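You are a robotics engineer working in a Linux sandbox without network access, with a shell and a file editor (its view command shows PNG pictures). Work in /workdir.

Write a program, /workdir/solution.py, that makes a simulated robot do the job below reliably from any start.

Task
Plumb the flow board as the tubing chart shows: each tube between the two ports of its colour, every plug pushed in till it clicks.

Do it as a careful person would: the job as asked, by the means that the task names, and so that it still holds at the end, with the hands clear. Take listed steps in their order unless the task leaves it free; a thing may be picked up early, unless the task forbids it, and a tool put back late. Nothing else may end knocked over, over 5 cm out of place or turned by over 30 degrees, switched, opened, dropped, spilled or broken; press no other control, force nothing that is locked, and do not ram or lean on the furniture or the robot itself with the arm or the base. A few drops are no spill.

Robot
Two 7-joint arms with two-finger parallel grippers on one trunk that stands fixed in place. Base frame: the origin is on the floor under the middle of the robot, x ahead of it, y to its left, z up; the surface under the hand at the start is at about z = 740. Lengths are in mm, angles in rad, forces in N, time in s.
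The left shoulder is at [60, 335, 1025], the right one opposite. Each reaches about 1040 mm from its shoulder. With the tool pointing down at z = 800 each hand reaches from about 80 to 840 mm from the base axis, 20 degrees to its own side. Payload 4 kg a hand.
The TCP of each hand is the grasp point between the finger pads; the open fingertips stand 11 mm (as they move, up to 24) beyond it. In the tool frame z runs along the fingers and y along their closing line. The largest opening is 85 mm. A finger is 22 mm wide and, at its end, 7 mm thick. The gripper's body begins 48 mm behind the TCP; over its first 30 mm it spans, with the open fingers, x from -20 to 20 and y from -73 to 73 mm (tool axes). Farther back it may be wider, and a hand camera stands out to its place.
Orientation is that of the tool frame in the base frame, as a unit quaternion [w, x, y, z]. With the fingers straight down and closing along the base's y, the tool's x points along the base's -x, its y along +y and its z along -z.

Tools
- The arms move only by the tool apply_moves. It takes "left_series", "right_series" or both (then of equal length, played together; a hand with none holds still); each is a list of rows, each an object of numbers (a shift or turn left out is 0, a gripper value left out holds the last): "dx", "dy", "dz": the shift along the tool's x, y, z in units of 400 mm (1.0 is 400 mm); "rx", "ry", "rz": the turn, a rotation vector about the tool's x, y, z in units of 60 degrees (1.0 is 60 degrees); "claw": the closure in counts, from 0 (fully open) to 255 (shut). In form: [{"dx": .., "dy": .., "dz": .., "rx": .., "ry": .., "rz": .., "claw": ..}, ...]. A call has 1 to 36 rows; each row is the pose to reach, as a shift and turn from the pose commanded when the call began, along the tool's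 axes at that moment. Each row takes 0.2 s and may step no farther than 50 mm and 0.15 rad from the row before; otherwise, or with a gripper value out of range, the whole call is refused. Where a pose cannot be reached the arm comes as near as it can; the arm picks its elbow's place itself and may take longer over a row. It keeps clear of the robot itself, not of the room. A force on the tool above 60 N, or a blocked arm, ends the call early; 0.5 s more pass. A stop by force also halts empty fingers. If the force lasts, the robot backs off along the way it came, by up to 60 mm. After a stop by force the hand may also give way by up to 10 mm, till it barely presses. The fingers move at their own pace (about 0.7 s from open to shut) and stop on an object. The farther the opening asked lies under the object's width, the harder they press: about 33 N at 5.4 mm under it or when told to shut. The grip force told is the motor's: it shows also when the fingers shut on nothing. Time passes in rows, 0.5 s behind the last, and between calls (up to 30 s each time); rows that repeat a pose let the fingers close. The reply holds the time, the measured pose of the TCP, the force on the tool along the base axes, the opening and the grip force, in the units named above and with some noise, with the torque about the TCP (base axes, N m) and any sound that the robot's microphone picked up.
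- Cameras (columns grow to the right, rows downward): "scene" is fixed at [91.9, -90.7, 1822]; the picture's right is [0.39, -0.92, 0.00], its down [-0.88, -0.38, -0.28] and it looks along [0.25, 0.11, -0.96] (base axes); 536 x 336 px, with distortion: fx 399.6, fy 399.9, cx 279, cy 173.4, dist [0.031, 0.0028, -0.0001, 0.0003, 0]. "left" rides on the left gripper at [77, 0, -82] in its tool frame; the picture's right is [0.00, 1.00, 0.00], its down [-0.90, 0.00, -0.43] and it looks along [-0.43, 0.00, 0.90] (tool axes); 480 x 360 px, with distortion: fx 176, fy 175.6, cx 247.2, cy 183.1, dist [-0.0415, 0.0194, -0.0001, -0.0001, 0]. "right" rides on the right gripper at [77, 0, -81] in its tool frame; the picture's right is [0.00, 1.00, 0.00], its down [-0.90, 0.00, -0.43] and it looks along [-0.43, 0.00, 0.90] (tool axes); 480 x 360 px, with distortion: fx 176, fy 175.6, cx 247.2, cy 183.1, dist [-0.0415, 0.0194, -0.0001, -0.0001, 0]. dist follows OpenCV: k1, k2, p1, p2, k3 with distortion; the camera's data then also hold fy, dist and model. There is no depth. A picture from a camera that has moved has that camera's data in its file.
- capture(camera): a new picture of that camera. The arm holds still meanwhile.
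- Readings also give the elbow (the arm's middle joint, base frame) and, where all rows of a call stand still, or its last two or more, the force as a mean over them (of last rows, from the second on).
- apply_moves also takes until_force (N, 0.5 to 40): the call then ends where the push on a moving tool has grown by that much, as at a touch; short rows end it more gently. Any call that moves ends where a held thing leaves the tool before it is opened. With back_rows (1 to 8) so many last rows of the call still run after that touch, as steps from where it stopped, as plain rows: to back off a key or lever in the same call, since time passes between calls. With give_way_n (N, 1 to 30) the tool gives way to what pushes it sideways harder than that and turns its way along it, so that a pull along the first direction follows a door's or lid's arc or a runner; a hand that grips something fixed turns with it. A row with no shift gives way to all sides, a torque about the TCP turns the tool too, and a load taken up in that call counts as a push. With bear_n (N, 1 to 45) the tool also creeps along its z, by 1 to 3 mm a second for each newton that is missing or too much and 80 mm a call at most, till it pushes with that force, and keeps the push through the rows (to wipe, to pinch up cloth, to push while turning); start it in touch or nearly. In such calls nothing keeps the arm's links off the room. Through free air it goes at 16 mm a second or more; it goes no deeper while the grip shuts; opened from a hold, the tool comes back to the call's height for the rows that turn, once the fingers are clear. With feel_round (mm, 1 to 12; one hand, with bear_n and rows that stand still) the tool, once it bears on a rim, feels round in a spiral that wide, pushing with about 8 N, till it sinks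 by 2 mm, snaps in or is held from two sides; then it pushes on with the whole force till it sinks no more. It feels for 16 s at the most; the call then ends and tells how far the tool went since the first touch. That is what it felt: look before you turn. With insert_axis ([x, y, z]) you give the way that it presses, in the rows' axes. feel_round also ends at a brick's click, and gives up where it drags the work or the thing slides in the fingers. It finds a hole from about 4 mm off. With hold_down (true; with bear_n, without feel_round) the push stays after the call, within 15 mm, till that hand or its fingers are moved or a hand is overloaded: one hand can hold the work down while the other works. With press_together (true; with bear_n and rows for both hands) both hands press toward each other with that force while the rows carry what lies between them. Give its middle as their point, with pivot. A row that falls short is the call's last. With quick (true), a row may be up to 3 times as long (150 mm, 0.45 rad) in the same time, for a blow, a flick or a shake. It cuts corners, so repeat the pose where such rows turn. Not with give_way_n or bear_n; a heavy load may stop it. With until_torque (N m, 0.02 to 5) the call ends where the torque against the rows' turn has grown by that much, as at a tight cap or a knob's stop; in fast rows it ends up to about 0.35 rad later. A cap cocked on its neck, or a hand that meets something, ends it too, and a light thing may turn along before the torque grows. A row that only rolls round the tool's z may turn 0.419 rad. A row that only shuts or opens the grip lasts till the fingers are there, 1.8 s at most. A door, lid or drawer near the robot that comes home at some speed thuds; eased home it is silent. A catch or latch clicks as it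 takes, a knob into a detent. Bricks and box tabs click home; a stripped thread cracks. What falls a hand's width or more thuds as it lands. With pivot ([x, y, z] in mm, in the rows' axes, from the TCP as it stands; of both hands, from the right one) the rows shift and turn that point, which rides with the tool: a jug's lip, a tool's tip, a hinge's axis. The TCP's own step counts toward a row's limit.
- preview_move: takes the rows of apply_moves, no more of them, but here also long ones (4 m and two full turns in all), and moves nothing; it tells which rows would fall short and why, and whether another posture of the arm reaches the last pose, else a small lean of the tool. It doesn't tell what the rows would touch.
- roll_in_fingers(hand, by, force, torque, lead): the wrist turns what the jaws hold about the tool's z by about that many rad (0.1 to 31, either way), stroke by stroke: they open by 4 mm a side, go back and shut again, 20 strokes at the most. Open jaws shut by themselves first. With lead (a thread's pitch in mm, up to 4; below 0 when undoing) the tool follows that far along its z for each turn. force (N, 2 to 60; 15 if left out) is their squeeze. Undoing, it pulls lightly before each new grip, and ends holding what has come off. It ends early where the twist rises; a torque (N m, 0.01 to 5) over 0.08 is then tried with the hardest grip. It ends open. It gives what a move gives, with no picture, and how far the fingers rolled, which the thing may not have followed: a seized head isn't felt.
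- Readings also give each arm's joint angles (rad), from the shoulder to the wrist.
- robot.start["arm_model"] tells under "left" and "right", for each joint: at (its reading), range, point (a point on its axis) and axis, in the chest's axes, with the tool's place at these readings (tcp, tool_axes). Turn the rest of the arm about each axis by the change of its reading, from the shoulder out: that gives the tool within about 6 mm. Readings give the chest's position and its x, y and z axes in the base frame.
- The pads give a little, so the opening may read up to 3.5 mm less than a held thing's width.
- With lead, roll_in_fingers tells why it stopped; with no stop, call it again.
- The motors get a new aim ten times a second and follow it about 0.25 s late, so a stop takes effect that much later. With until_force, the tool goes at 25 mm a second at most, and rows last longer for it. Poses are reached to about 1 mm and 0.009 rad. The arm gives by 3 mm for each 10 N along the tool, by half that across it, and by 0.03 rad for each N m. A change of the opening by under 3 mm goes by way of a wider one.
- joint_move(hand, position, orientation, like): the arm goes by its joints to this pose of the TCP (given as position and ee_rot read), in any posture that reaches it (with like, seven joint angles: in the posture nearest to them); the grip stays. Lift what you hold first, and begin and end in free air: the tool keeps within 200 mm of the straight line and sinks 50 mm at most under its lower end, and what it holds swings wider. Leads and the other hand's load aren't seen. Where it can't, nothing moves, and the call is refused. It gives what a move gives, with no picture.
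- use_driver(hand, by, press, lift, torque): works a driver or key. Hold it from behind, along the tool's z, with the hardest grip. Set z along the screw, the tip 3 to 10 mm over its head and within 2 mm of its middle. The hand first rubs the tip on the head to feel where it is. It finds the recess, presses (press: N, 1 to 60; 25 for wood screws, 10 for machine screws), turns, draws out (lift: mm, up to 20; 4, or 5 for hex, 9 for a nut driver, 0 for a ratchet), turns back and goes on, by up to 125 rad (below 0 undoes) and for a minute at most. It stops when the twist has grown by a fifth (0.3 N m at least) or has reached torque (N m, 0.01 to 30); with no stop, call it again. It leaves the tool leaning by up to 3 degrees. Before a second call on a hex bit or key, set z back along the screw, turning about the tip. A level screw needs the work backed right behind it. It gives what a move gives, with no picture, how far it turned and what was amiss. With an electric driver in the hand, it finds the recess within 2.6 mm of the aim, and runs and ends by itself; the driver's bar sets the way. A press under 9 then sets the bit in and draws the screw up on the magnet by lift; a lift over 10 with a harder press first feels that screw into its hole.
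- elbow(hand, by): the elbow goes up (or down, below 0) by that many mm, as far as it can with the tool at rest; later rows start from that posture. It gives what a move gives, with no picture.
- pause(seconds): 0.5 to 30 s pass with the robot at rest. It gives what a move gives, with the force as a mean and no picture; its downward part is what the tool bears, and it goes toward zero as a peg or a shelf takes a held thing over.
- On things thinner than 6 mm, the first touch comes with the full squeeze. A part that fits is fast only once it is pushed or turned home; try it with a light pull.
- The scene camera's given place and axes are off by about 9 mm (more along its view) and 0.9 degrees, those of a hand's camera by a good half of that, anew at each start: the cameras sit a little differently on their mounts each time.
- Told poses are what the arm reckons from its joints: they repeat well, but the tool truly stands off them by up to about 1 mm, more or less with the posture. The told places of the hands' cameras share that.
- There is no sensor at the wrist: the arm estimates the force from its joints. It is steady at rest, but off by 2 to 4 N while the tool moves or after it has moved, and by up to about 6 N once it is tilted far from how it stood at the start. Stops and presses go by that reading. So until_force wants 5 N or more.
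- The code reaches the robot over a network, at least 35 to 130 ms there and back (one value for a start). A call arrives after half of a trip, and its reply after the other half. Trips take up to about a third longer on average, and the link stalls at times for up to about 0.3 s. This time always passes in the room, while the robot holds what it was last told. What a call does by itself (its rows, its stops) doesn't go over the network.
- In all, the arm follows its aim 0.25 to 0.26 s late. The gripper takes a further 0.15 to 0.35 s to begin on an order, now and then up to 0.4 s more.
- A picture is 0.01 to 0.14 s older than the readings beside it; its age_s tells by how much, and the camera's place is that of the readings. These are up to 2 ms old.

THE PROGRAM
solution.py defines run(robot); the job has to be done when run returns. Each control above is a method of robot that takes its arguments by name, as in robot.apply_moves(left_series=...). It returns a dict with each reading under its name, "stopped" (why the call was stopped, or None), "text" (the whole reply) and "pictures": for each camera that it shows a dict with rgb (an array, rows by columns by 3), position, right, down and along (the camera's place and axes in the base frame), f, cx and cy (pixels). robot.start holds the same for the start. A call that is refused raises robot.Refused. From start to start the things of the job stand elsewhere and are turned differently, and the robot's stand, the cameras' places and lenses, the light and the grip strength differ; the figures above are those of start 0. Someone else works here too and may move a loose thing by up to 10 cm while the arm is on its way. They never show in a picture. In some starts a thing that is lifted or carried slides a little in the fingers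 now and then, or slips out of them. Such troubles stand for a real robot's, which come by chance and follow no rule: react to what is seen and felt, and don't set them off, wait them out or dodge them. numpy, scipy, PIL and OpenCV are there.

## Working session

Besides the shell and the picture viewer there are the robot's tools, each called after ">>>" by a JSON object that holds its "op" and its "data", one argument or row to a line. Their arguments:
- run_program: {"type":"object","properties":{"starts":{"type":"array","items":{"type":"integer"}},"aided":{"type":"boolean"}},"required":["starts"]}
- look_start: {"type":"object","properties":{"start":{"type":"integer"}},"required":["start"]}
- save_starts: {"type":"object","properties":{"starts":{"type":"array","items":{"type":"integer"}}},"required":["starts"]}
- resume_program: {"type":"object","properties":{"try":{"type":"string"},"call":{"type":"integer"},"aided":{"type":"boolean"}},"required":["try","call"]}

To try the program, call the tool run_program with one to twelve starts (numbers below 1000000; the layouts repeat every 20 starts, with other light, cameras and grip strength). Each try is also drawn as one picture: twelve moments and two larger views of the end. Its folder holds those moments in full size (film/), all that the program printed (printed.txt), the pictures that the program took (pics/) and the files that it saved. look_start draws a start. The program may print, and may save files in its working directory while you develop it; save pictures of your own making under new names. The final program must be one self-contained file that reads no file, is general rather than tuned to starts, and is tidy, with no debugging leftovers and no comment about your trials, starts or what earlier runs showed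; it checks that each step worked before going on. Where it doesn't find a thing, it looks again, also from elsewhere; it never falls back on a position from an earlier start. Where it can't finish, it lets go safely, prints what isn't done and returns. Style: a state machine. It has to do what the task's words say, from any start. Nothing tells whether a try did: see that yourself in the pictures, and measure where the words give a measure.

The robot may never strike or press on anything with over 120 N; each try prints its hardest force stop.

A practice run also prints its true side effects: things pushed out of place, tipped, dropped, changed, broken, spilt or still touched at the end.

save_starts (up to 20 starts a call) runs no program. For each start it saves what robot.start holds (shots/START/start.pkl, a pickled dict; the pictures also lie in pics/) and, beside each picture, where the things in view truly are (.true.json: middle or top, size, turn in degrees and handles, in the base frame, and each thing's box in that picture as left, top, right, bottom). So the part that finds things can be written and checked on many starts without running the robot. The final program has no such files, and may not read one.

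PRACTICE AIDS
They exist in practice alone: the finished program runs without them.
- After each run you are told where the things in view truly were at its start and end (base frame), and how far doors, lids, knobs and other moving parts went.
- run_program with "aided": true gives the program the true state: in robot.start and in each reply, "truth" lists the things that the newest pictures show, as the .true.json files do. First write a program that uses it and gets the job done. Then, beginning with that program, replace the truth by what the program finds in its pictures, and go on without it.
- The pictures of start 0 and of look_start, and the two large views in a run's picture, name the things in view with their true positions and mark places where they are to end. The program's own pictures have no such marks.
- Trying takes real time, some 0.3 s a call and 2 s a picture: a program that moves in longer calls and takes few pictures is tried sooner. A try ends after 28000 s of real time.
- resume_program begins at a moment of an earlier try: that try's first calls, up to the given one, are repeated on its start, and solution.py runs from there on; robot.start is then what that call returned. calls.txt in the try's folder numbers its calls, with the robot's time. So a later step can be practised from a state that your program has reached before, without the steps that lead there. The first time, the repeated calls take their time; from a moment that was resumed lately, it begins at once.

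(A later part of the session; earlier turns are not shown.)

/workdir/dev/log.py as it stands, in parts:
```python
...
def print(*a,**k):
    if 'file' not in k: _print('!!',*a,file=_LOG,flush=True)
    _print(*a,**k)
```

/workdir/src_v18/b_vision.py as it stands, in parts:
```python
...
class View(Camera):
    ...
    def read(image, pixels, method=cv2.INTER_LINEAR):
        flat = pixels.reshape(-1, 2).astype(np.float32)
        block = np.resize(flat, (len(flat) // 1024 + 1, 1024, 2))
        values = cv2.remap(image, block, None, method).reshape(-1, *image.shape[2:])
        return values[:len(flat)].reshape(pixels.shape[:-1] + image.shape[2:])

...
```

```bash
cd /workdir && cat dev/ends.py dev/pinch.py dev/zoom.py; ls runs/087_start900 runs/087_start900/film; ls runs/087_start900/pics | tail -20
```

```text
exec(open('dev/tv.py').read())
import os
def pv(f):
    j=json.load(open(f[:-4]+'.json')); p={k:(np.array(v) if isinstance(v,list) else v) for k,v in j.items()}; p['rgb']=cv2.imread(f)[...,::-1].copy(); p.setdefault('f',p.get('fx')); return View(p)
ims=[]
for r in sorted(glob.glob(f'runs/{sys.argv[1]}_*')):
    L=sorted(glob.glob(r+'/pics/*_left.png')); R=sorted(glob.glob(r+'/pics/*_right.png'))
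    vs=[pv(L[-1]),pv(R[-1])]
    b,q=find_pattern(vs[:1],False,lattice(np.arange(280,541,20),np.arange(-160,121,20),np.arange(-105,-74,10)))
    c=pv(L[8]); x,y,_=b.origin
    ch,q2=find_pattern([c],True,lattice(x+np.arange(110,360,20),y+np.arange(-300,301,20),np.arange(-126,-53,12)))
    uv=lattice(np.arange(115,-115,-1.3),np.arange(-190,190,1.3))[:,::-1].reshape(177,-1,2)
    a=c.sample(c.rgb,ch.to_base(on_chart(uv))); e=vs[0].sample(vs[0].rgb,b.to_base(np.dstack([uv,50+0*uv[...,0]])))
    im=np.vstack([np.clip(z*190/np.percentile(z,80),0,255) for z in(a,e)]).astype(np.uint8)[...,::-1].copy()
    cv2.putText(im,r[9:],(4,170),0,0.5,(0,0,255)); ims.append(im)
sheet('a',ims,5)
exec(open('dev/tv.py').read())
import os
def pv(f):
    j=json.load(open(f[:-4]+'.json')); p={k:(np.array(v) if isinstance(v,list) else v) for k,v in j.items()}; p['rgb']=cv2.imread(f)[...,::-1].copy(); p.setdefault('f',p.get('fx')); return View(p)
ims=[]
which=sys.argv[2]
for r in sorted(glob.glob(f'runs/{sys.argv[1]}_*')):
    L=sorted(glob.glob(r+'/pics/*_left.png'))
    b,q=find_pattern([pv(L[-1])],False,lattice(np.arange(280,541,20),np.arange(-160,121,20),np.arange(-105,-74,10)))
    want=port_place(b,which.replace('_',' '))+np.array([42,116,78])
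    c=[f for f in L[10:] if np.linalg.norm(np.array(json.load(open(f[:-4]+'.json'))['position'])-want)<22]
    if not c: print(r,'none'); continue
    v=pv(c[-1] if which=='pump' else c[0])
    c=v.project(b.to_base([-72,0,55])); sc=3.6 if which=='pump' else 2.6; S=360
    M=np.array([[sc,0,S/2-c[0]*sc],[0,sc,S/2-c[1]*sc]])
    im=cv2.warpAffine(np.clip(v.rgb*170/np.percentile(v.rgb,80),0,255).astype(np.uint8)[...,::-1].copy(),M,(S,S),flags=cv2.INTER_CUBIC)[::-1,::-1].copy()
    cv2.putText(im,r[5:],(4,S-8),0,0.45,(0,0,255)); ims.append(im)
sheet(sys.argv[3],ims,4)
exec(open('dev/tv.py').read())
ims=[]
for a in sys.argv[1:]:
    run,n,name=a.split(':'); f=glob.glob(f'runs/{run}/c{int(n):03d}_*.pkl')[0]; v=pview(f)
    c=v.project(port_place(v.board,name.replace('_',' '))); sc=4; r=50
    M=np.array([[sc,0,(r-c[0])*sc],[0,sc,(r*1.1-c[1])*sc]])
    im=cv2.warpAffine(np.clip(v.rgb*170/np.percentile(v.rgb,80),0,255).astype(np.uint8)[...,::-1].copy(),M,(2*r*sc,2*r*sc),flags=cv2.INTER_CUBIC)[::-1,::-1].copy()
    cv2.putText(im,a,(4,14),0,0.45,(0,0,255)); ims.append(im)
sheet('a',ims,4)
runs/087_start900:
calls.txt
film
film.png
pics
printed.txt
solution.py

runs/087_start900/film:
00_0s.png
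01_24s.png
02_63s.png
03_93s.png
04_124s.png
05_157s.png
06_223s.png
07_284s.png
08_361s.png
09_457s.png
10_627s.png
11_706s.png
356_right.json
356_right.png
363_left.json
363_left.png
365_left.json
365_left.png
367_left.json
367_left.png
369_left.json
369_left.png
371_left.json
371_left.png
379_right.json
379_right.png
397_left.json
397_left.png
415_left.json
415_left.png
416_right.json
416_right.png
```

View /workdir/runs/087_start900/film.png

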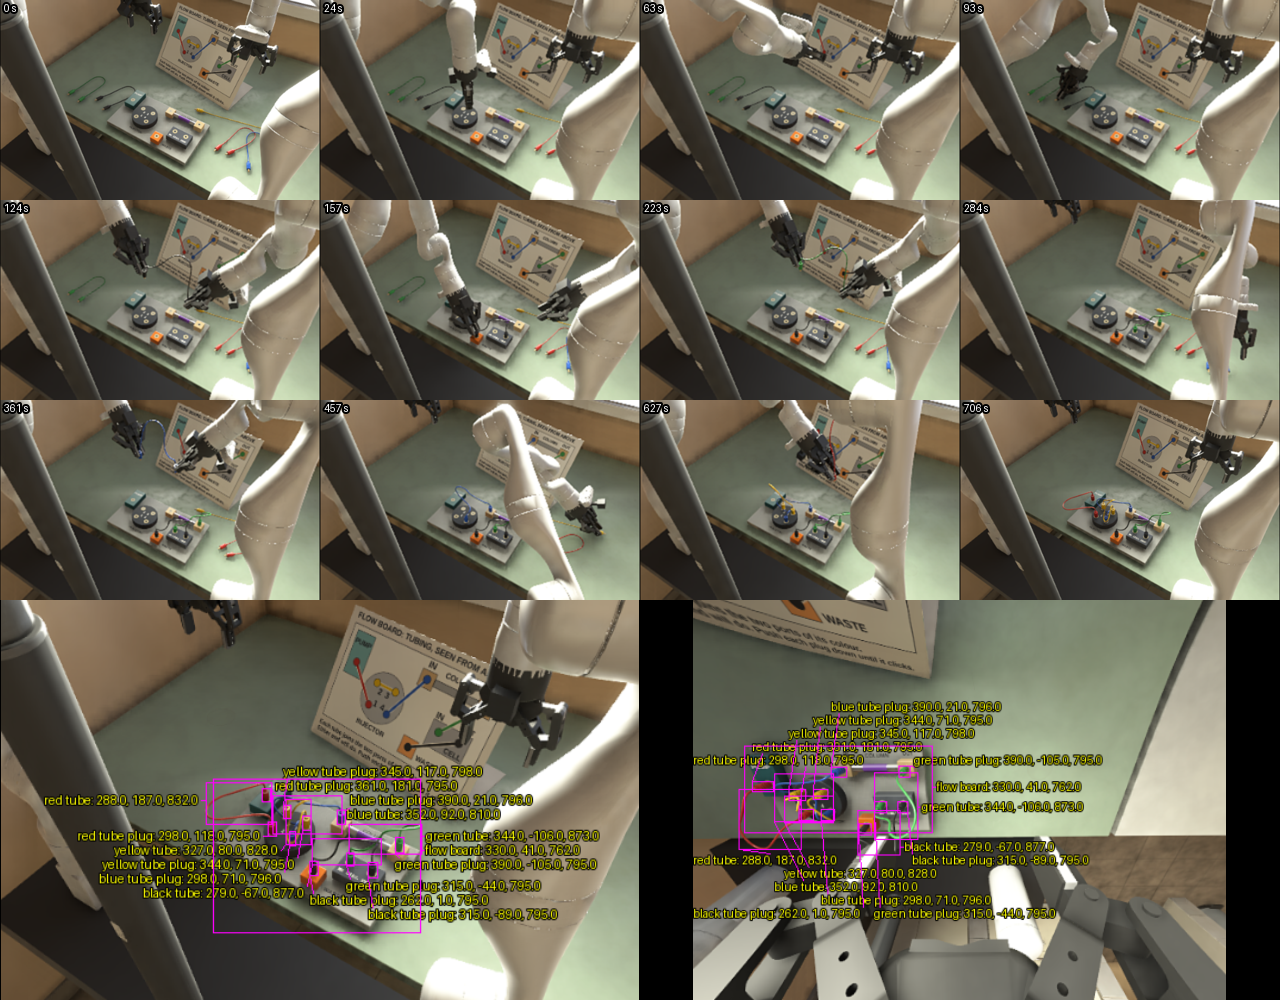

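```bash
cd /workdir && python dev/pinch.py 087 pump a; sed -n 1,5p runs/087_start900/calls.txt | cut -c1-300; wc -l runs/087_start900/calls.txt
```

```text
1 0.1 s capture
2 0.2 s capture
3 0.2 s capture
4 2.2 s apply_moves
5 10.5 s joint_move
373 runs/087_start900/calls.txt
```

View /workdir/v/a.png

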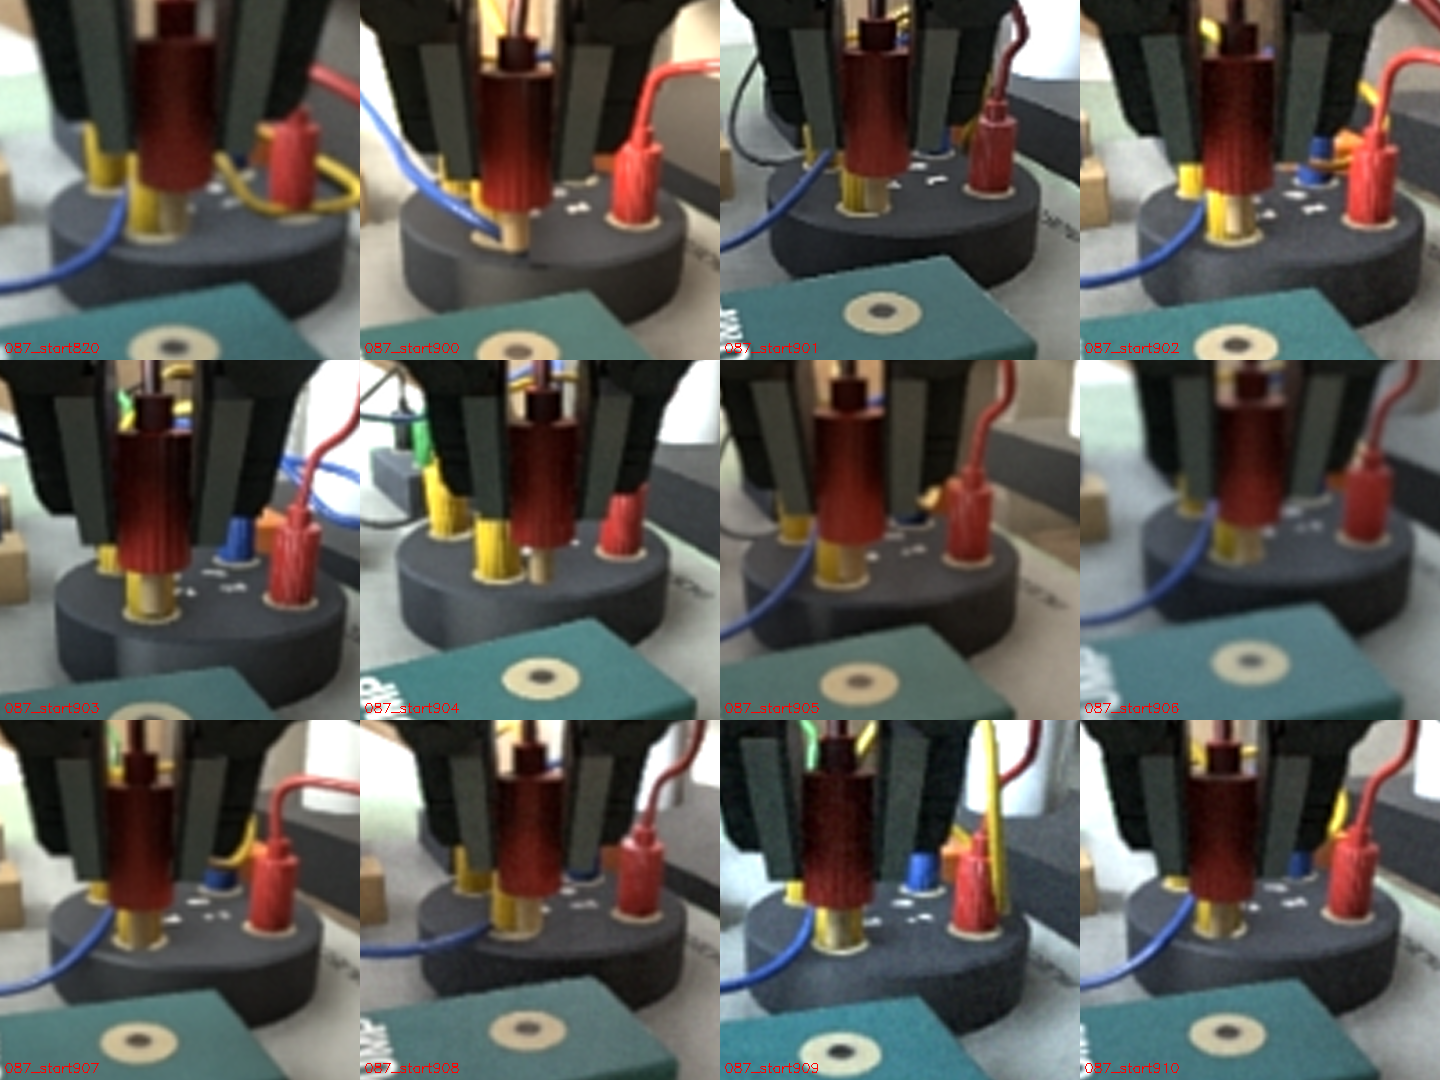

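```bash
cd /workdir && python dev/pinch.py 087 injector_2 a; cat dev/stat_push.py; cat dev/tv.py; cat mk.py; cat lg.sh; ls dev runs | head -150
```

```text
import glob,re,sys
tot=0
for r in sys.argv[1:]:
  for f in sorted(glob.glob(f'runs/{r}_start*/log.txt')):
    tot+=1
    blocks=re.split(r'(?m)^== ',open(f).read())
    prev=False
    for b in blocks:
        if not b.startswith('PLUG_IN'): continue
        p=re.findall(r'# pushed \[([^\]]*)\] (\d)',b)
        if p and (p[0][1]=='0' or prev):
            hand=re.findall(r'moves \| (\w) [^\n]*\n\s+# above',b)
            rings=re.findall(r"'([\w ]+)': array",b)
            caps=re.findall(r'capture c(\d+)',b)
            print(f.split('/')[1],b.split('\n')[0][8:],hand,rings,[(round(float(x.split()[2]),1),c) for x,c in p],caps)
        prev=bool(p) and p[-1][1]=='0'
print(tot)
import pickle,json,sys,time
exec(open('src/a_model.py').read()+open('src/b_vision.py').read())
np.set_printoptions(precision=2,suppress=True,linewidth=170)
def hand(st,h):
    q=st[h+'_ee_rot']; return np.array(st[h+'_position']),Rotation.from_quat(q[1:]+q[:1]).as_matrix(),st[h+'_width']
def truth(s):
    th={}
    for c in ('scene','left','right'):
        for t in json.load(open(f'shots/{s}/pics/000_{c}.true.json'))['things']: th[(t['name'],tuple(t['centre']))]=t
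    return list(th.values())
def load(f):
    d=pickle.load(open(f,'rb'))
    if 'png' in d: d['pic']['rgb']=cv2.imdecode(d['png'],1)[...,::-1].copy()
    return d
def pview(f,mount=None):
    d=load(f); h='left' if 'left' in f else 'right'
    v=View(d['pic'],d.get('mount',np.zeros(6)) if mount is None else mount,d.get('gains',np.ones(3)),hand=hand(d['state'],h)); v.d=d; v.hand=hand(d['state'],h)
    v.board=d.get('board') and Frame(*d['board']); v.chart=d.get('chart') and Frame(*d['chart']); v.truth=d['state'].get('truth',[]); v.name=f
    return v
def tplugs(v,col): return [np.array(t['centre']) for t in v.truth if t['name']==col+' tube plug']
import glob
def say(*a): pass
def crop(v,plugs,sc=7,r=42,flip=True):
    c=v.project(plugs[0].middle); M=np.array([[sc,0,(r*0.6-c[0])*sc],[0,sc,(r-c[1])*sc]])
    im=cv2.warpAffine(np.clip(v.rgb*170/np.percentile(v.rgb,80),0,255).astype(np.uint8)[...,::-1].copy(),M,(int(1.2*r*sc),2*r*sc),flags=cv2.INTER_CUBIC)
    for p,col in zip(plugs,((0,255,0),(255,0,255),(255,255,0))):
        for q in v.project(outline_points(v,p.middle[None],p.axis[None],edge_marks()[0])[0]): cv2.circle(im,tuple(np.rint(M@[*q,1]).astype(int).tolist()),2,col,-1)
    return im[::-1,::-1] if flip else im
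def sheet(name,ims,cols):
    ims=ims+[ims[0]*0]*(-len(ims)%cols)
    cv2.imwrite(f'v/{name}.png',np.vstack([np.hstack(ims[k:k+cols]) for k in range(0,len(ims),cols)]))
def pv(f,w=85):
    j=json.load(open(f[:-4]+'.json')); p={k:(np.array(v) if isinstance(v,list) else v) for k,v in j.items()}; p['rgb']=cv2.imread(f)[...,::-1].copy(); p.setdefault('f',p.get('fx'))
    T=np.column_stack([p['right'],p['down'],p['along']])@np.array([[0,1,0],[-.903,0,-.43],[-.43,0,.903]])
    return View(p,hand=None if 'scene' in f else (p['position']-T@[77,0,-82],T,w))
"""mk.py final | dev [stop-expr] [run call]"""
import sys,re,pickle,base64
src=''.join(open(f'/workdir/src/{n}.py').read() for n in('a_model','b_vision','c_robot','d_job'))
if sys.argv[1]=='final':
    src=re.sub(r'(?m)^ *say\(.*\n','',src)
else:
    stop=sys.argv[2] if len(sys.argv)>2 else 'False'; res=None
    if len(sys.argv)>3: res=base64.b64encode(pickle.dumps(pickle.load(open(sys.argv[3]+'/snaps.pkl','rb'))[int(sys.argv[4])])).decode()
    src+=open('/workdir/dev/log.py').read()+f'_RESUME={res!r}\n_STOP=lambda job,state: {stop}\n'
compile(src,'solution.py','exec'); open('/workdir/solution.py','w').write(src)
#!/bin/bash
# lg.sh runno pattern width
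for r in /workdir/runs/$1_*; do echo "--- $r $(grep -E '^[0-9]+ t' $r/log.txt | tail -1 | cut -d' ' -f1-3)"; grep -E "$2" $r/log.txt | sed -e 's/array(//g; s/np.float64(//g; s/np.float32(//g; s/Plug(middle=//g; s/  */ /g; s/\(\.[0-9][0-9]\)[0-9]*/\1/g' | cut -c1-${3:-200}; done
dev:
ba7.pkl
base.py
boardtr.py
caps.py
catches.py
chart503.py
chartall.py
chartcol.py
charts.pkl
e1.py
e2.py
e3.py
e4.py
e5.py
e6.py
ed.py
elb.py
ends.py
evboard.py
evboard2.py
evboard3.py
evhang.py
evheld.py
evpick.py
evring.py
evring2.py
fk.py
fp.py
geo.py
hangs.py
inhand.py
inj1.py
jumps.py
kin.py
light.npy
light.py
light2.py
log.py
loops.py
loops2.py
loopv.py
lying.py
m7.pkl
nc.py
picks.py
pinch.py
pm.py
ports.py
pr.sh
probe0.py
probe1.py
probe2.py
probe3.py
probe4.py
probe5.py
probe6.py
probe7.py
probe8.py
prv.py
pushes.py
seated.py
seek.py
seek2.py
show.py
stat_push.py
sv.py
tilts.py
tr.py
tv.py
unused.py
x.py
x1.py
x2.py
x_circ.py
x_noose.py
x_pop.py
x_pop2.py
x_sweep.py
zall.sh
zoom.py

runs:
002_start2
003_start7
004_start7
005_start7
006_start7
007_start7
009_start12
009_start14
009_start16
009_start3
010_start12
010_start14
010_start16
010_start3
011_start16
012_start3
013_start14
014_start14
015_start14
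016_start14
017_start0
017_start12
017_start14
017_start16
017_start3
017_start5
018_start0
019_start0
019_start11
019_start14
019_start16
019_start5
019_start8
020_start0
020_start1
020_start11
020_start14
020_start16
020_start4
020_start5
020_start8
021_start0
021_start1
021_start11
021_start14
021_start16
021_start2
021_start3
021_start4
021_start6
021_start7
021_start8
021_start9
022_start10
022_start13
022_start14
022_start15
022_start16
022_start17
022_start18
022_start19
022_start25
022_start3
022_start32
022_start6
023_start14
024_start13
```

View /workdir/v/a.png

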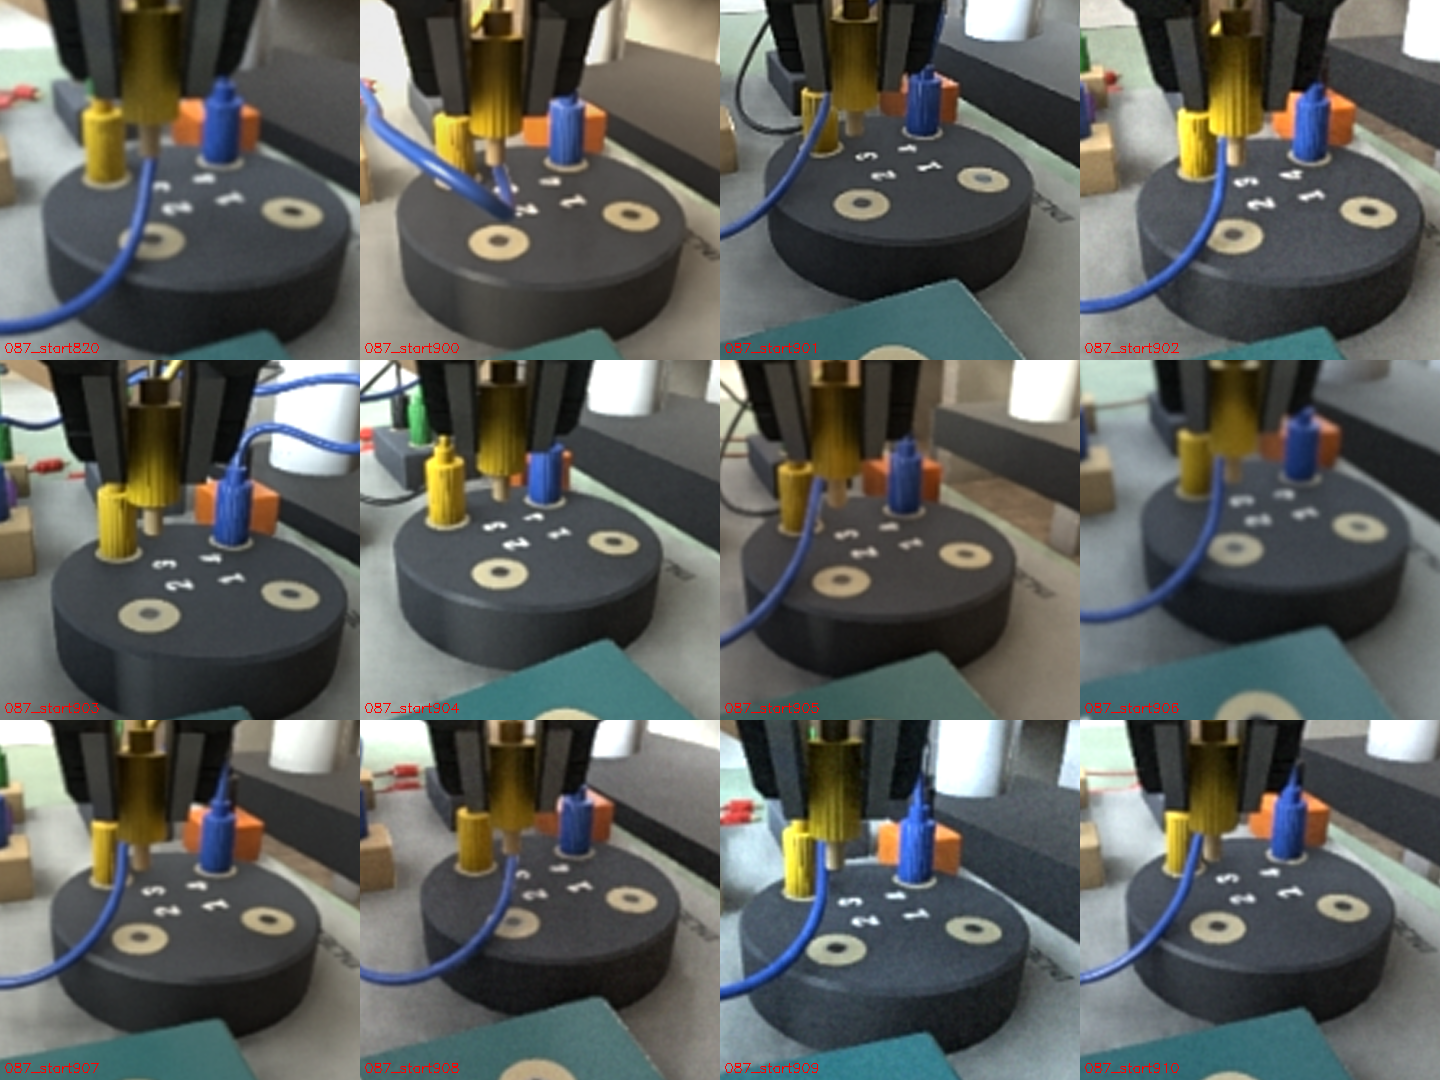

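```bash
cd /workdir && grep -n "say(" src/d_job.py | cut -c1-220; cat dev/log.py; ls -d runs/*/log.txt | cut -d/ -f2 | cut -d_ -f1 | uniq -c | tr '\n' ';'; cat dev/x_sweep.py | head -60
```

```text
147:            say("snag", force, len(steps), hand.position - start[:3], rig.look(hand).focal)
168:        say("follow", seen.origin, seen.yaw, quality, quality_here / quality, moved)
183:            say("board", board.origin, board.yaw, quality)
211:            say("calibrated", board.origin, board.yaw, mount[:3], np.degrees(mount[3:]), error, len(sightings))
228:            say("chart", self.chart.origin, self.chart.yaw, quality, self.routes)
282:        say("choices", [(p.middle.round(), p.score.round(2)) for p in plugs], [(g.plug.middle.round(), g.way[:2], g.shift, round(g.merit, 2)) for g in sorted(found, key=lambda grasp: -grasp.merit)[:1]])
312:            say("loops", [round(self.among_loops(p)) for a, b in ((hand.pose, high), (high, near), (near, grasp.pose(hand))) for p in np.linspace(a, b, 4)[1:]])
317:            say("fit", flat, grasp.way[:2], grasp.shift)
318:            say("propped", propped)
343:        say("held", hand.plug, hand.ready)
346:        say(rig.look(hand).focal)
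385:            say("hanging", plug, place)
412:            say("now", plug, now, across, now.distance(plug.middle))
421:        say("held", hand.plug, hand.ready)
423:        say(rig.look(hand).focal)
491:                say("noosed", ahead, self.rig.look(hand).focal)
512:        say("rings", {name: place - port_place(hand.board, name) for name, place in rings.items()})
527:        say("above", hand.tip - port)
535:            say(rig.look(hand).focal)
540:            say(rig.look(hand).focal)
544:            say("felt", hand.tip - port)
553:            say("press", hand.tip - port, hand.position[2] - aim)
559:        say("pushed", hand.tip - port, rig.heard["snap"] - snaps)
627:        say(rig.look(hand).focal)
643:        say(rig.look(hand).focal)


# ---- dev logging
import pickle as _pk, time as _tm
_LOG=open('log.txt','w'); _T0=_tm.time(); _ST={}; _N=[0]; _CAPS={}
def say(*a):
    with np.printoptions(precision=2,suppress=True,linewidth=200): print('   #',*a,file=_LOG,flush=True)
_call=Rig.call
def _logged(self,control,**kw):
    if not _ST: _ST.update({k:v for k,v in self.robot.start.items() if k!='pictures'})
    _N[0]+=1
    try: rep=_call(self,control,**kw)
    except Setback as e:
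        print(_N[0],'REFUSED',e,file=_LOG,flush=True); raise
    _ST.update({k:v for k,v in rep.items() if k!='pictures'})
    head='%d t%.1f r%.0f %s'%(_N[0],_ST['time'],_tm.time()-_T0,control.replace('apply_',''))
    if control=='capture':
        c=kw['camera']; pic=rep['pictures'][c]; h=[x for x in self.hands if x.name==c]
        name='c%03d_%s'%(_N[0],c)
        d=dict(pic={k:v for k,v in pic.items() if k!='rgb'},png=cv2.imencode('.png',pic['rgb'][...,::-1])[1],state={k:v for k,v in _ST.items() if k!='arm_model'})
        if h: d.update(mount=h[0].mount,gains=h[0].gains,board=h[0].board and (*h[0].board.origin,h[0].board.yaw),plug=h[0].plug and (h[0].plug.middle,h[0].plug.axis))
        j=_JOB[0]; d.update(colour=getattr(j,'colour',None),chart=j.chart and (*j.chart.origin,j.chart.yaw),step=_JOB[1])
        _pk.dump(d,open(name+'.pkl','wb')); print(head,name,file=_LOG,flush=True)
    else:
        hs=[h for h in self.hands if h.name+'_series' in kw or kw.get('hand')==h.name]
        extra=[x for x in rep['text'].split('\n') if not x.startswith(('left_','right_','chest','time','left joints','right joints'))]
        opts={k:v for k,v in kw.items() if k in('until_force','bear_n','feel_round','seconds')}
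        print(head,*['| %s %s h%.0f r%.0f l%.0f F%s w%.1f g%.0f q%s'%(h.name[0].upper(),h.position.tolist(),h.heading,h.roll,h.lean,np.round(_ST[h.name+'_force']).astype(int).tolist(),h.width,_ST[h.name+'_grasp_force'],np.round(_ST[h.name+'_joint angles'],1).tolist()) for h in hs],opts or '',extra or '',file=_LOG,flush=True)
    return rep
Rig.call=_logged
_JOB=[None,None]
def _snap(job):
    def fr(f): return f and (*f.origin,f.yaw)
    def enc(v):
        if isinstance(v,Frame): return ('F',fr(v))
        if isinstance(v,Plug): return ('P',(v.middle,v.axis,v.score))
        if isinstance(v,Hand): return ('H',v.name)
        if isinstance(v,State): return ('S',v.name)
        if isinstance(v,Counter): return ('C',[((k[0],k[1].name) if isinstance(k,tuple) else k,n) for k,n in v.items()])
        if isinstance(v,list): return ('L',[enc(x) for x in v])
        return ('V',set(v) if isinstance(v,set) else v)
    return dict(heard=dict(job.rig.heard),job={k:enc(v) for k,v in vars(job).items() if k not in('rig','hands')},hands=[{k:enc(v) for k,v in vars(h).items()} for h in job.rig.hands])
def _restore(job,snap):
    def dec(e):
        t,v=e
        return Counter({(k[0],State[k[1]]) if isinstance(k,tuple) else k:n for k,n in v}) if t=='C' else State[v] if t=='S' else Frame(*v) if t=='F' else Plug(*v) if t=='P' else job.rig.hands[v=='right'] if t=='H' else [dec(x) for x in v] if t=='L' else v
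    for k,e in snap['job'].items(): setattr(job,k,dec(e))
    job.rig.heard=Counter(snap.get('heard') or dict(snap=len(job.seated)))
    for h,d in zip(job.rig.hands,snap['hands']):
        for k,e in d.items(): setattr(h,k,dec(e))
_SNAPS={}
_step=Job.step
def _lstep(self,state):
    _JOB[:]=self,state.name
    if _RESUME and not _SNAPS:
        import base64
        snap=_pk.loads(base64.b64decode(_RESUME)); _restore(self,snap); state=State[snap['state']]; _N[0]=snap['n']; _JOB[1]=state.name
    _SNAPS[_N[0]]=dict(_snap(self),state=state.name,n=_N[0]); _pk.dump(_SNAPS,open('snaps.pkl','wb'))
    print('==',state.name,getattr(self,'colour',None),'after call',_N[0],file=_LOG,flush=True)
    if _STOP(self,state): return State.DONE
    return _step(self,state)
Job.step=_lstep
_print=print
def print(*a,**k):
    if 'file' not in k: _print('!!',*a,file=_LOG,flush=True)
    _print(*a,**k)
      1 006;      1 007;      4 009;      4 010;      1 013;      1 014;      1 015;      1 016;      6 017;      1 018;      6 019;      8 020;     12 021;     12 022;     12 024;      1 025;     12 026;      1 027;      1 028;      1 029;     12 031;      1 032;     12 035;     12 044;      1 045;      1 046;      1 047;     12 058;     12 059;      1 060;     12 061;     12 062;     12 070;      1 072;      1 073;      1 074;      1 075;      1 076;      1 077;      1 078;      1 079;      1 080;      1 081;     12 082;      1 083;      1 084;      1 085;     12 086;
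def _exp(self):
    rig=self.rig; hand=self.hands[0]; name=self.port_of(hand); port=port_place(hand.board,name)
    def at(out,h,up): return {hand: port_pose(hand, port+out*level(h)+up*UP)}
    rig.move(at(0,0,70),at(0,0,25),step=PAIR_STEP,hold=1); rig.look(hand)
    for h,wait in ((135,0),(135,6),(-45,0),(-45,6)):
        rig.move(at(-16,h,25),at(-16,h,1.5),at(24,h,1.5),step=8,touching=True,until_force=12)
        if wait: rig.call("pause",seconds=wait)
        rig.look(hand)
        rig.move(at(0,h,8),at(0,h,25),step=8,touching=True,hold=2); rig.look(hand)
    return State.DONE
Job.plug_in=_exp
```

```bash
cd /workdir && cat > dev/depths.py <<'E'
import glob,re,sys,numpy as np
rows=[]
for r in sys.argv[1:]:
  for f in sorted(glob.glob(f'runs/{r}_start*/log.txt')):
    for b in re.split(r'(?m)^== ',open(f).read()):
        if not b.startswith('PLUG_IN'): continue
        p=re.findall(r'# pushed \[([^\]]*)\] (\d)',b)
        hand=re.findall(r'moves \| (\w) [^\n]*\n\s+# above',b)
        if p and p[-1][1]!='0': rows.append((float(p[-1][0].split()[2]),f.split('/')[1],b.split('\n')[0][8:],hand,len(p)))
d=np.array([r[0] for r in rows]); print(len(d),np.histogram(d,np.arange(-14,-5,0.5)))
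for r in sorted(rows)[-16:]: print(r)
for r in rows:
    if re.search('440|844|861',r[1]): print('  ',r)
E
python dev/depths.py 059 061 062 063 070 071 082 086
```

```text
725 (array([  0,   0,   0,   3,   4,  14,  45, 236, 256, 111,  32,  11,   4,
         4,   2,   3,   0]), array([-14. , -13.5, -13. , -12.5, -12. , -11.5, -11. , -10.5, -10. ,
        -9.5,  -9. ,  -8.5,  -8. ,  -7.5,  -7. ,  -6.5,  -6. ,  -5.5]))
(-8.13, '062_start427', 'red after call 292', ['R'], 1)
(-8.08, '070_start708', 'black after call 63', ['R'], 2)
(-8.05, '062_start441', 'green after call 152', ['L'], 1)
(-7.98, '062_start456', 'blue after call 391', ['R'], 1)
(-7.79, '086_start861', 'green after call 226', ['R'], 1)
(-7.74, '086_start861', 'black after call 184', ['L'], 1)
(-7.56, '059_start419', 'black after call 78', ['L'], 1)
(-7.37, '086_start853', 'blue after call 210', ['L'], 1)
(-7.22, '086_start853', 'green after call 118', ['R'], 1)
(-7.18, '059_start414', 'yellow after call 428', ['R'], 1)
(-7.16, '086_start859', 'blue after call 205', ['L'], 1)
(-6.96, '070_start639', 'red after call 357', ['L'], 1)
(-6.87, '070_start637', 'red after call 308', ['R'], 1)
(-6.32, '086_start857', 'yellow after call 238', ['R'], 1)
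(-6.3, '086_start862', 'blue after call 209', ['L'], 1)
(-6.25, '059_start412', 'blue after call 193', ['R'], 1)
   (-9.95, '062_start440', 'black after call 66', ['R'], 1)
   (-10.06, '062_start440', 'black after call 80', ['L'], 1)
   (-9.69, '062_start440', 'green after call 123', ['R'], 1)
   (-9.19, '062_start440', 'green after call 137', ['L'], 1)
   (-9.67, '062_start440', 'blue after call 178', ['R'], 1)
   (-10.55, '062_start440', 'blue after call 192', ['L'], 1)
   (-8.81, '062_start440', 'yellow after call 231', ['R'], 1)
   (-9.02, '062_start440', 'yellow after call 245', ['L'], 2)
   (-9.33, '062_start440', 'red after call 296', ['R'], 1)
   (-10.41, '062_start440', 'red after call 311', ['L'], 1)
   (-10.06, '082_start844', 'black after call 78', ['R'], 1)
   (-10.02, '082_start844', 'black after call 92', ['L'], 1)
   (-10.07, '082_start844', 'green after call 133', ['R'], 1)
   (-9.07, '082_start844', 'green after call 147', ['L'], 1)
   (-9.83, '082_start844', 'blue after call 188', ['R'], 1)
   (-9.42, '082_start844', 'blue after call 202', ['L'], 1)
   (-9.57, '082_start844', 'yellow after call 245', ['R'], 1)
   (-9.46, '082_start844', 'yellow after call 259', ['L'], 1)
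   (-11.6, '082_start844', 'red after call 301', ['R'], 2)
   (-10.18, '082_start844', 'red after call 325', ['L'], 1)
   (-9.94, '086_start861', 'black after call 78', ['R'], 1)
   (-10.04, '086_start861', 'black after call 169', ['R'], 1)
   (-7.74, '086_start861', 'black after call 184', ['L'], 1)
   (-7.79, '086_start861', 'green after call 226', ['R'], 1)
   (-10.05, '086_start861', 'green after call 239', ['L'], 1)
   (-9.97, '086_start861', 'blue after call 280', ['R'], 1)
   (-9.98, '086_start861', 'blue after call 294', ['L'], 1)
   (-9.51, '086_start861', 'yellow after call 340', ['R'], 1)
   (-9.48, '086_start861', 'yellow after call 354', ['L'], 1)
   (-8.7, '086_start861', 'red after call 396', ['R'], 1)
   (-10.0, '086_start861', 'red after call 411', ['L'], 1)
```

```bash
cd /workdir && grep -l "for h,wait in" runs/*/solution.py; ls -d runs/08[345]_*; python dev/stat_push.py 086 082 070; cat dev/x_circ.py; cat runs/087_start908/pics/415_left.json 2>/dev/null | head -30; ls runs/087_start908/pics | grep png | tr '\n' ' '; grep capture runs/087_start908/calls.txt | cut -d' ' -f1 | tr '\n' ' '
```

```text
runs/027_start38/solution.py
runs/083_start844
runs/084_start844
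runs/085_start844
086_start820 blue after call 203 ['R'] [] [(-1.7, '0'), (-12.3, '1')] ['206', '213']
086_start852 yellow after call 252 ['R'] ['pump', 'injector 1'] [(-5.7, '0'), (-11.0, '1')] ['255', '264']
086_start852 red after call 310 ['R', 'R'] ['injector 1'] [(-8.6, '0'), (-8.6, '0'), (-12.0, '1')] ['315', '325', '337']
086_start853 yellow after call 262 ['R'] ['injector 1', 'injector 2', 'injector 3'] [(-0.7, '0'), (-8.8, '1')] ['265', '272']
086_start853 yellow after call 280 ['L'] ['pump', 'injector 1', 'injector 2'] [(-0.8, '0'), (-9.9, '1')] ['282', '289']
086_start853 red after call 323 ['R'] ['pump', 'injector 1'] [(-5.3, '0'), (-10.3, '0')] ['327', '336']
086_start853 red after call 343 ['R'] ['pump'] [(-8.4, '0'), (-11.6, '0')] ['346', '357']
086_start853 red after call 380 ['R'] ['pump', 'injector 1'] [(-9.7, '1')] ['384']
086_start853 red after call 396 ['L'] ['pump'] [(-1.2, '0'), (-11.2, '1')] ['398', '405']
086_start854 yellow after call 264 ['L'] ['pump', 'injector 1'] [(-1.0, '0'), (-9.8, '1')] ['266', '273']
086_start856 black after call 77 ['L', 'L'] ['injector 4', 'cell in', 'waste'] [(-7.4, '0'), (-7.0, '0'), (-11.4, '0')] ['079', '089', '101']
086_start856 black after call 112 ['L'] ['injector 4', 'cell in', 'waste'] [(-7.1, '0'), (-11.2, '0')] ['114', '125']
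086_start856 black after call 160 ['R'] ['cell in', 'cell out'] [(-10.2, '1')] ['163']
086_start857 red after call 293 ['R'] ['pump', 'injector 1'] [(-1.9, '0'), (-11.2, '1')] ['298', '305']
086_start859 black after call 78 ['L'] ['injector 4', 'cell in', 'waste'] [(-2.0, '0'), (-11.4, '1')] ['080', '087']
086_start859 green after call 128 ['R'] ['cell in'] [(0.3, '0'), (-8.5, '1')] ['131', '138']
086_start859 blue after call 188 ['R'] ['injector 3', 'injector 4'] [(-0.3, '0'), (-10.6, '1')] ['191', '198']
086_start860 yellow after call 258 ['L'] ['pump', 'injector 1', 'injector 2'] [(-1.2, '0'), (-9.5, '1')] ['260', '267']
086_start861 black after call 92 ['L'] ['injector 4', 'cell in', 'waste'] [(-5.1, '0'), (-11.6, '0')] ['094', '103']
086_start861 black after call 114 ['L'] ['injector 4', 'cell in', 'waste'] [(-11.5, '0'), (-12.0, '0')] ['116', '128']
086_start861 black after call 169 ['R'] ['cell in', 'cell out'] [(-10.0, '1')] ['172']
082_start842 blue after call 175 ['R'] ['injector 3', 'injector 4'] [(-6.5, '0'), (-10.4, '1')] ['178', '187']
082_start842 red after call 327 ['L'] [] [(-8.1, '0'), (-9.4, '1')] ['329', '339']
082_start843 green after call 119 ['R'] ['cell in'] [(-0.2, '0'), (-10.2, '1')] ['122', '129']
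082_start843 green after call 136 ['L'] ['cell in'] [(-6.2, '0'), (-9.8, '1')] ['138', '147']
082_start844 red after call 301 ['R'] ['pump', 'injector 1'] [(-8.6, '0'), (-11.6, '1')] ['305', '315']
082_start845 red after call 329 ['R'] ['injector 1'] [(-8.0, '0'), (-9.6, '0')] ['333', '343']
082_start845 red after call 350 ['R'] ['injector 1'] [(-11.1, '1')] ['353']
082_start846 yellow after call 254 ['R'] ['pump', 'injector 1', 'injector 2', 'injector 3'] [(0.5, '0'), (-9.0, '1')] ['257', '263']
082_start846 yellow after call 270 ['L'] ['pump', 'injector 1', 'injector 2'] [(-0.4, '0'), (-10.0, '1')] ['272', '279']
082_start847 green after call 133 ['L'] ['cell in'] [(-1.3, '0'), (-10.0, '1')] ['135', '142']
082_start848 blue after call 191 ['R'] ['injector 3', 'injector 4'] [(-0.4, '0'), (-10.3, '1')] ['194', '201']
082_start848 yellow after call 247 ['R'] ['pump', 'injector 1', 'injector 2', 'injector 3'] [(0.2, '0'), (-9.3, '1')] ['250', '257']
082_start848 yellow after call 264 ['L'] ['pump', 'injector 1', 'injector 2'] [(-1.1, '0'), (-10.6, '1')] ['266', '273']
082_start849 green after call 133 ['L'] ['cell in'] [(-1.0, '0'), (-9.4, '1')] ['135', '142']
082_start849 yellow after call 236 ['R'] ['pump', 'injector 1', 'injector 2', 'injector 3'] [(-1.0, '0'), (-9.0, '1')] ['239', '246']
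082_start850 yellow after call 255 ['R'] ['injector 1', 'injector 2', 'injector 3'] [(-0.0, '0'), (-9.7, '1')] ['258', '265']
082_start851 yellow after call 237 ['R'] ['pump', 'injector 1', 'injector 2', 'injector 3'] [(-0.3, '0'), (-9.8, '1')] ['240', '247']
070_start622 green after call 135 ['L'] ['cell in'] [(-0.6, '0'), (-6.5, '0')] ['137', '144']
070_start622 green after call 155 ['L'] ['cell in'] [(-1.2, '0'), (-7.1, '0')] ['157', '165']
070_start622 green after call 200 ['R'] ['cell in'] [(-10.1, '1')] ['203']
070_start622 yellow after call 313 ['R'] ['injector 1', 'injector 2', 'injector 3'] [(0.3, '0'), (-9.1, '1')] ['316', '323']
070_start622 yellow after call 332 ['L'] ['pump', 'injector 1', 'injector 2'] [(-0.5, '0'), (-9.1, '1')] ['334', '341']
070_start639 yellow after call 297 ['L'] ['pump', 'injector 1'] [(0.2, '0'), (-8.1, '1')] ['299', '306']
070_start674 yellow after call 233 ['R'] ['pump', 'injector 1', 'injector 2', 'injector 3'] [(-0.8, '0'), (-10.4, '1')] ['236', '243']
070_start674 yellow after call 250 ['L'] ['pump', 'injector 1', 'injector 2'] [(0.2, '0'), (-9.3, '1')] ['252', '259']
070_start681 green after call 135 ['R'] ['cell in'] [(0.5, '0'), (-9.3, '1')] ['138', '144']
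070_start682 yellow after call 245 ['L'] ['pump', 'injector 1', 'injector 2'] [(-1.1, '0'), (-9.2, '1')] ['247', '254']
070_start703 black after call 79 ['L'] ['injector 4', 'cell in'] [(-2.0, '0'), (-11.4, '1')] ['081', '088']
070_start704 blue after call 205 ['L'] ['injector 1', 'injector 2', 'injector 3', 'injector 4'] [(-1.3, '0'), (-10.8, '1')] ['207', '214']
070_start704 red after call 309 ['R'] ['injector 1'] [(-0.4, '0'), (-7.7, '0')] ['313', '320']
070_start704 red after call 327 ['R'] ['injector 1'] [(-0.6, '0'), (-9.9, '1')] ['329', '337']
070_start708 black after call 63 ['R'] ['cell in', 'cell out'] [(1.6, '0'), (-8.1, '1')] ['066', '072']
36
"""x_circ.py RUN SNAPCALL HAND PORT BODYFILE"""
import sys,subprocess,pickle,base64
subprocess.run(['python','mk.py','dev','False'])
sn=pickle.load(open(f'runs/{sys.argv[1]}/snaps.pkl','rb'))[int(sys.argv[2])]
open('solution.py','a').write(f'''
def run(robot):
    import base64
    job=Job(robot); rig=job.rig; _JOB[:]=job,'X'
    _restore(job,_pk.loads(base64.b64decode({base64.b64encode(pickle.dumps(sn)).decode()!r})))
    L,R=job.hands
    rig.call("pause",seconds=0.5)
    hand={sys.argv[3]}; port=port_place(hand.board,{sys.argv[4]!r})
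'''+''.join('    '+l for l in open(sys.argv[5])))
000_left.png 000_right.png 000_scene.png 001_scene.png 002_left.png 003_right.png 010_left.png 013_left.png 015_left.png 018_left.png 020_left.png 022_left.png 027_right.png 030_right.png 032_right.png 035_right.png 037_right.png 039_right.png 043_left.png 048_left.png 049_right.png 052_left.png 057_left.png 067_right.png 069_right.png 071_right.png 074_right.png 076_right.png 079_right.png 085_right.png 101_left.png 118_left.png 119_right.png 122_left.png 125_left.png 134_right.png 136_right.png 138_right.png 140_right.png 143_right.png 146_right.png 148_right.png 150_right.png 152_right.png 158_right.png 173_left.png 188_left.png 189_right.png 192_right.png 195_right.png 204_left.png 206_left.png 208_left.png 211_left.png 222_right.png 224_right.png 226_right.png 228_right.png 234_right.png 248_left.png 263_left.png 264_right.png 266_right.png 270_right.png 279_left.png 281_left.png 283_left.png 285_left.png 295_right.png 297_right.png 299_right.png 301_right.png 307_right.png 321_left.png 340_left.png 341_right.png 343_right.png 347_right.png 355_left.png 357_left.png 359_left.png 361_left.png 363_left.png 371_right.png 384_left.png 400_left.png 401_right.png 1 2 3 8 10 12 14 16 18 22 24 26 28 30 32 35 39 40 42 46 53 55 57 59 61 63 68 81 96 97 99 102 109 111 113 115 117 120 122 124 126 131 144 158 159 161 164 172 174 176 178 188 190 192 194 199 212 226 227 229 233 241 243 245 247 256 258 260 262 267 280 298 299 301 305 312 314 316 318 320 327 340 355 356 
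```

```bash
cd /workdir && sed -n 276,300p runs/087_start908/calls.txt | tr '\n' ';'; echo; for s in 900 820; do paste <(ls runs/087_start$s/pics | grep png | tail -n +4) <(grep capture runs/087_start$s/calls.txt | cut -d' ' -f1) | tail -45 | tr '\n' ';' ; echo; done; cat runs/087_start908/pics/321_left.json | tr -d '\n ' | cut -c1-700; echo; tail -30 runs/085_start844/solution.py | cut -c1-200 | tail -14; tail -12 runs/084_start844/solution.py | cut -c1-200;  tail -12 runs/083_start844/solution.py | cut -c1-200
```

```text
276 493.8 s apply_moves;277 495.0 s apply_moves;278 501.5 s apply_moves;279 505.9 s apply_moves;280 506.0 s capture;281 507.8 s apply_moves;282 508.8 s apply_moves;283 509.7 s apply_moves;284 510.7 s apply_moves;285 511.7 s apply_moves;286 512.5 s apply_moves;287 513.4 s apply_moves;288 518.1 s apply_moves;289 519.1 s apply_moves;290 520.1 s apply_moves;291 521.1 s apply_moves;292 521.9 s apply_moves;293 523.0 s apply_moves;294 524.0 s apply_moves;295 530.6 s apply_moves;296 533.6 s apply_moves;297 535.2 s apply_moves;298 535.3 s capture;299 535.4 s capture;300 544.2 s apply_moves;
146_right.png	119;160_left.png	132;176_left.png	146;177_right.png	147;179_right.png	149;183_right.png	152;191_left.png	159;193_left.png	161;195_left.png	163;197_left.png	165;199_left.png	167;201_left.png	169;215_left.png	181;217_left.png	183;219_left.png	185;221_left.png	187;227_right.png	192;241_left.png	205;263_left.png	225;264_right.png	226;266_right.png	228;269_right.png	231;277_left.png	238;279_left.png	240;281_left.png	242;283_left.png	244;286_left.png	246;288_left.png	248;290_left.png	250;292_left.png	252;297_right.png	257;314_left.png	273;348_left.png	305;349_right.png	306;351_right.png	308;356_right.png	312;363_left.png	319;365_left.png	321;367_left.png	323;369_left.png	325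;371_left.png	327;379_right.png	334;397_left.png	351;415_left.png	368;416_right.png	369;
267_left.png	230;272_right.png	235;286_left.png	248;303_left.png	264;304_right.png	265;306_right.png	267;311_right.png	271;319_left.png	279;322_left.png	281;324_left.png	283;326_left.png	285;328_left.png	287;340_left.png	298;342_left.png	300;344_left.png	302;346_left.png	304;354_right.png	311;374_right.png	330;400_right.png	355;402_right.png	357;404_right.png	359;406_right.png	361;408_right.png	363;410_right.png	365;413_right.png	367;415_right.png	369;417_right.png	371;424_right.png	378;426_right.png	380;428_right.png	382;430_right.png	384;432_right.png	386;435_right.png	388;437_right.png	390;439_right.png	392;441_right.png	394;443_right.png	396;446_right.png	399;448_right.png	401;450_right.png	403;452_right.png	405;458_right.png	411;492_left.png	443;506_left.png	457;507_right.png	458;
{"position":[388.4,196.6,865.5],"right":[0.9406,-0.3394,-0.001],"down":[-0.1476,-0.4119,0.8991],"along":[-0.3056,-0.8457,-0.4377],"f":176.0,"cx":247.2,"cy":183.1,"fy":175.6,"dist":[-0.0415,0.0194,-0.0001,-0.0001,0],"model":"radial","age_s":0.039}

    import base64
    job=Job(robot); rig=job.rig; _JOB[:]=job,'X'
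    _restore(job,_pk.loads(base64.b64decode('gASVuQoAAAAAAAB9lCiMBWhlYXJklH2UKIwETm9uZZRNJQGMBHNuYXCUSwh1jANqb2KUfZQojAVib2FyZJSMAUaUKIwWbnVtcHkuX2NvcmUubXVsdGlhcnJheZSMBnNjYWxhcpSTlIwFbnVtcHmUjAVkdHl
    L,R=job.hands
    rig.call("pause",seconds=0.5)
    hand=R; port=port_place(hand.board,'injector 1')
    def go(*pts,**k):
        ok=rig.move(*({hand:port_pose(hand,port+p)} for p in pts),step=8,touching=True,until_force=12,**k); say(ok,hand.tip-port); rig.look(hand)
    d=level(hand.heading+180)
    go(45*UP,45*UP-30*d)
    go(3*UP-16*d,3*UP+22*d)
    go(8*UP,3*UP,hold=1)
    s=rig.heard['snap']
    job.press(hand,port,GENTLE,s); rig.look(hand)
    job=Job(robot); rig=job.rig; _JOB[:]=job,'X'
    _restore(job,_pk.loads(base64.b64decode('gASVuQoAAAAAAAB9lCiMBWhlYXJklH2UKIwETm9uZZRNJQGMBHNuYXCUSwh1jANqb2KUfZQojAVib2FyZJSMAUaUKIwWbnVtcHkuX2NvcmUubXVsdGlhcnJheZSMBnNjYWxhcpSTlIwFbnVtcHmUjAVkdHl
    L,R=job.hands
    rig.call("pause",seconds=0.5)
    hand=R; port=port_place(hand.board,'injector 1')
    def go(*pts,**k):
        ok=rig.move(*({hand:port_pose(hand,port+p)} for p in pts),step=8,touching=True,until_force=12,**k); say(ok,hand.tip-port); rig.look(hand)
    go(45*UP,45*UP-45*AHEAD)
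    go(3*UP-45*AHEAD,3*UP+18*AHEAD)
    go(3*UP,hold=1)
    s=rig.heard['snap']
    job.press(hand,port,GENTLE,s); rig.look(hand)
    job=Job(robot); rig=job.rig; _JOB[:]=job,'X'
    _restore(job,_pk.loads(base64.b64decode('gASVuQoAAAAAAAB9lCiMBWhlYXJklH2UKIwETm9uZZRNJQGMBHNuYXCUSwh1jANqb2KUfZQojAVib2FyZJSMAUaUKIwWbnVtcHkuX2NvcmUubXVsdGlhcnJheZSMBnNjYWxhcpSTlIwFbnVtcHmUjAVkdHl
    L,R=job.hands
    rig.call("pause",seconds=0.5)
    hand=R; port=port_place(hand.board,'injector 1')
    def go(*pts,**k):
        ok=rig.move(*({hand:port_pose(hand,port+p)} for p in pts),step=8,touching=True,until_force=12,**k); say(ok,hand.tip-port); rig.look(hand)
    go(3*UP)
    go(*[20*level(hand.heading+a)+2*UP for a in range(0,421,30)])
    go(3*UP,hold=1)
    s=rig.heard['snap']
    job.press(hand,port,GENTLE,s); rig.look(hand)
```

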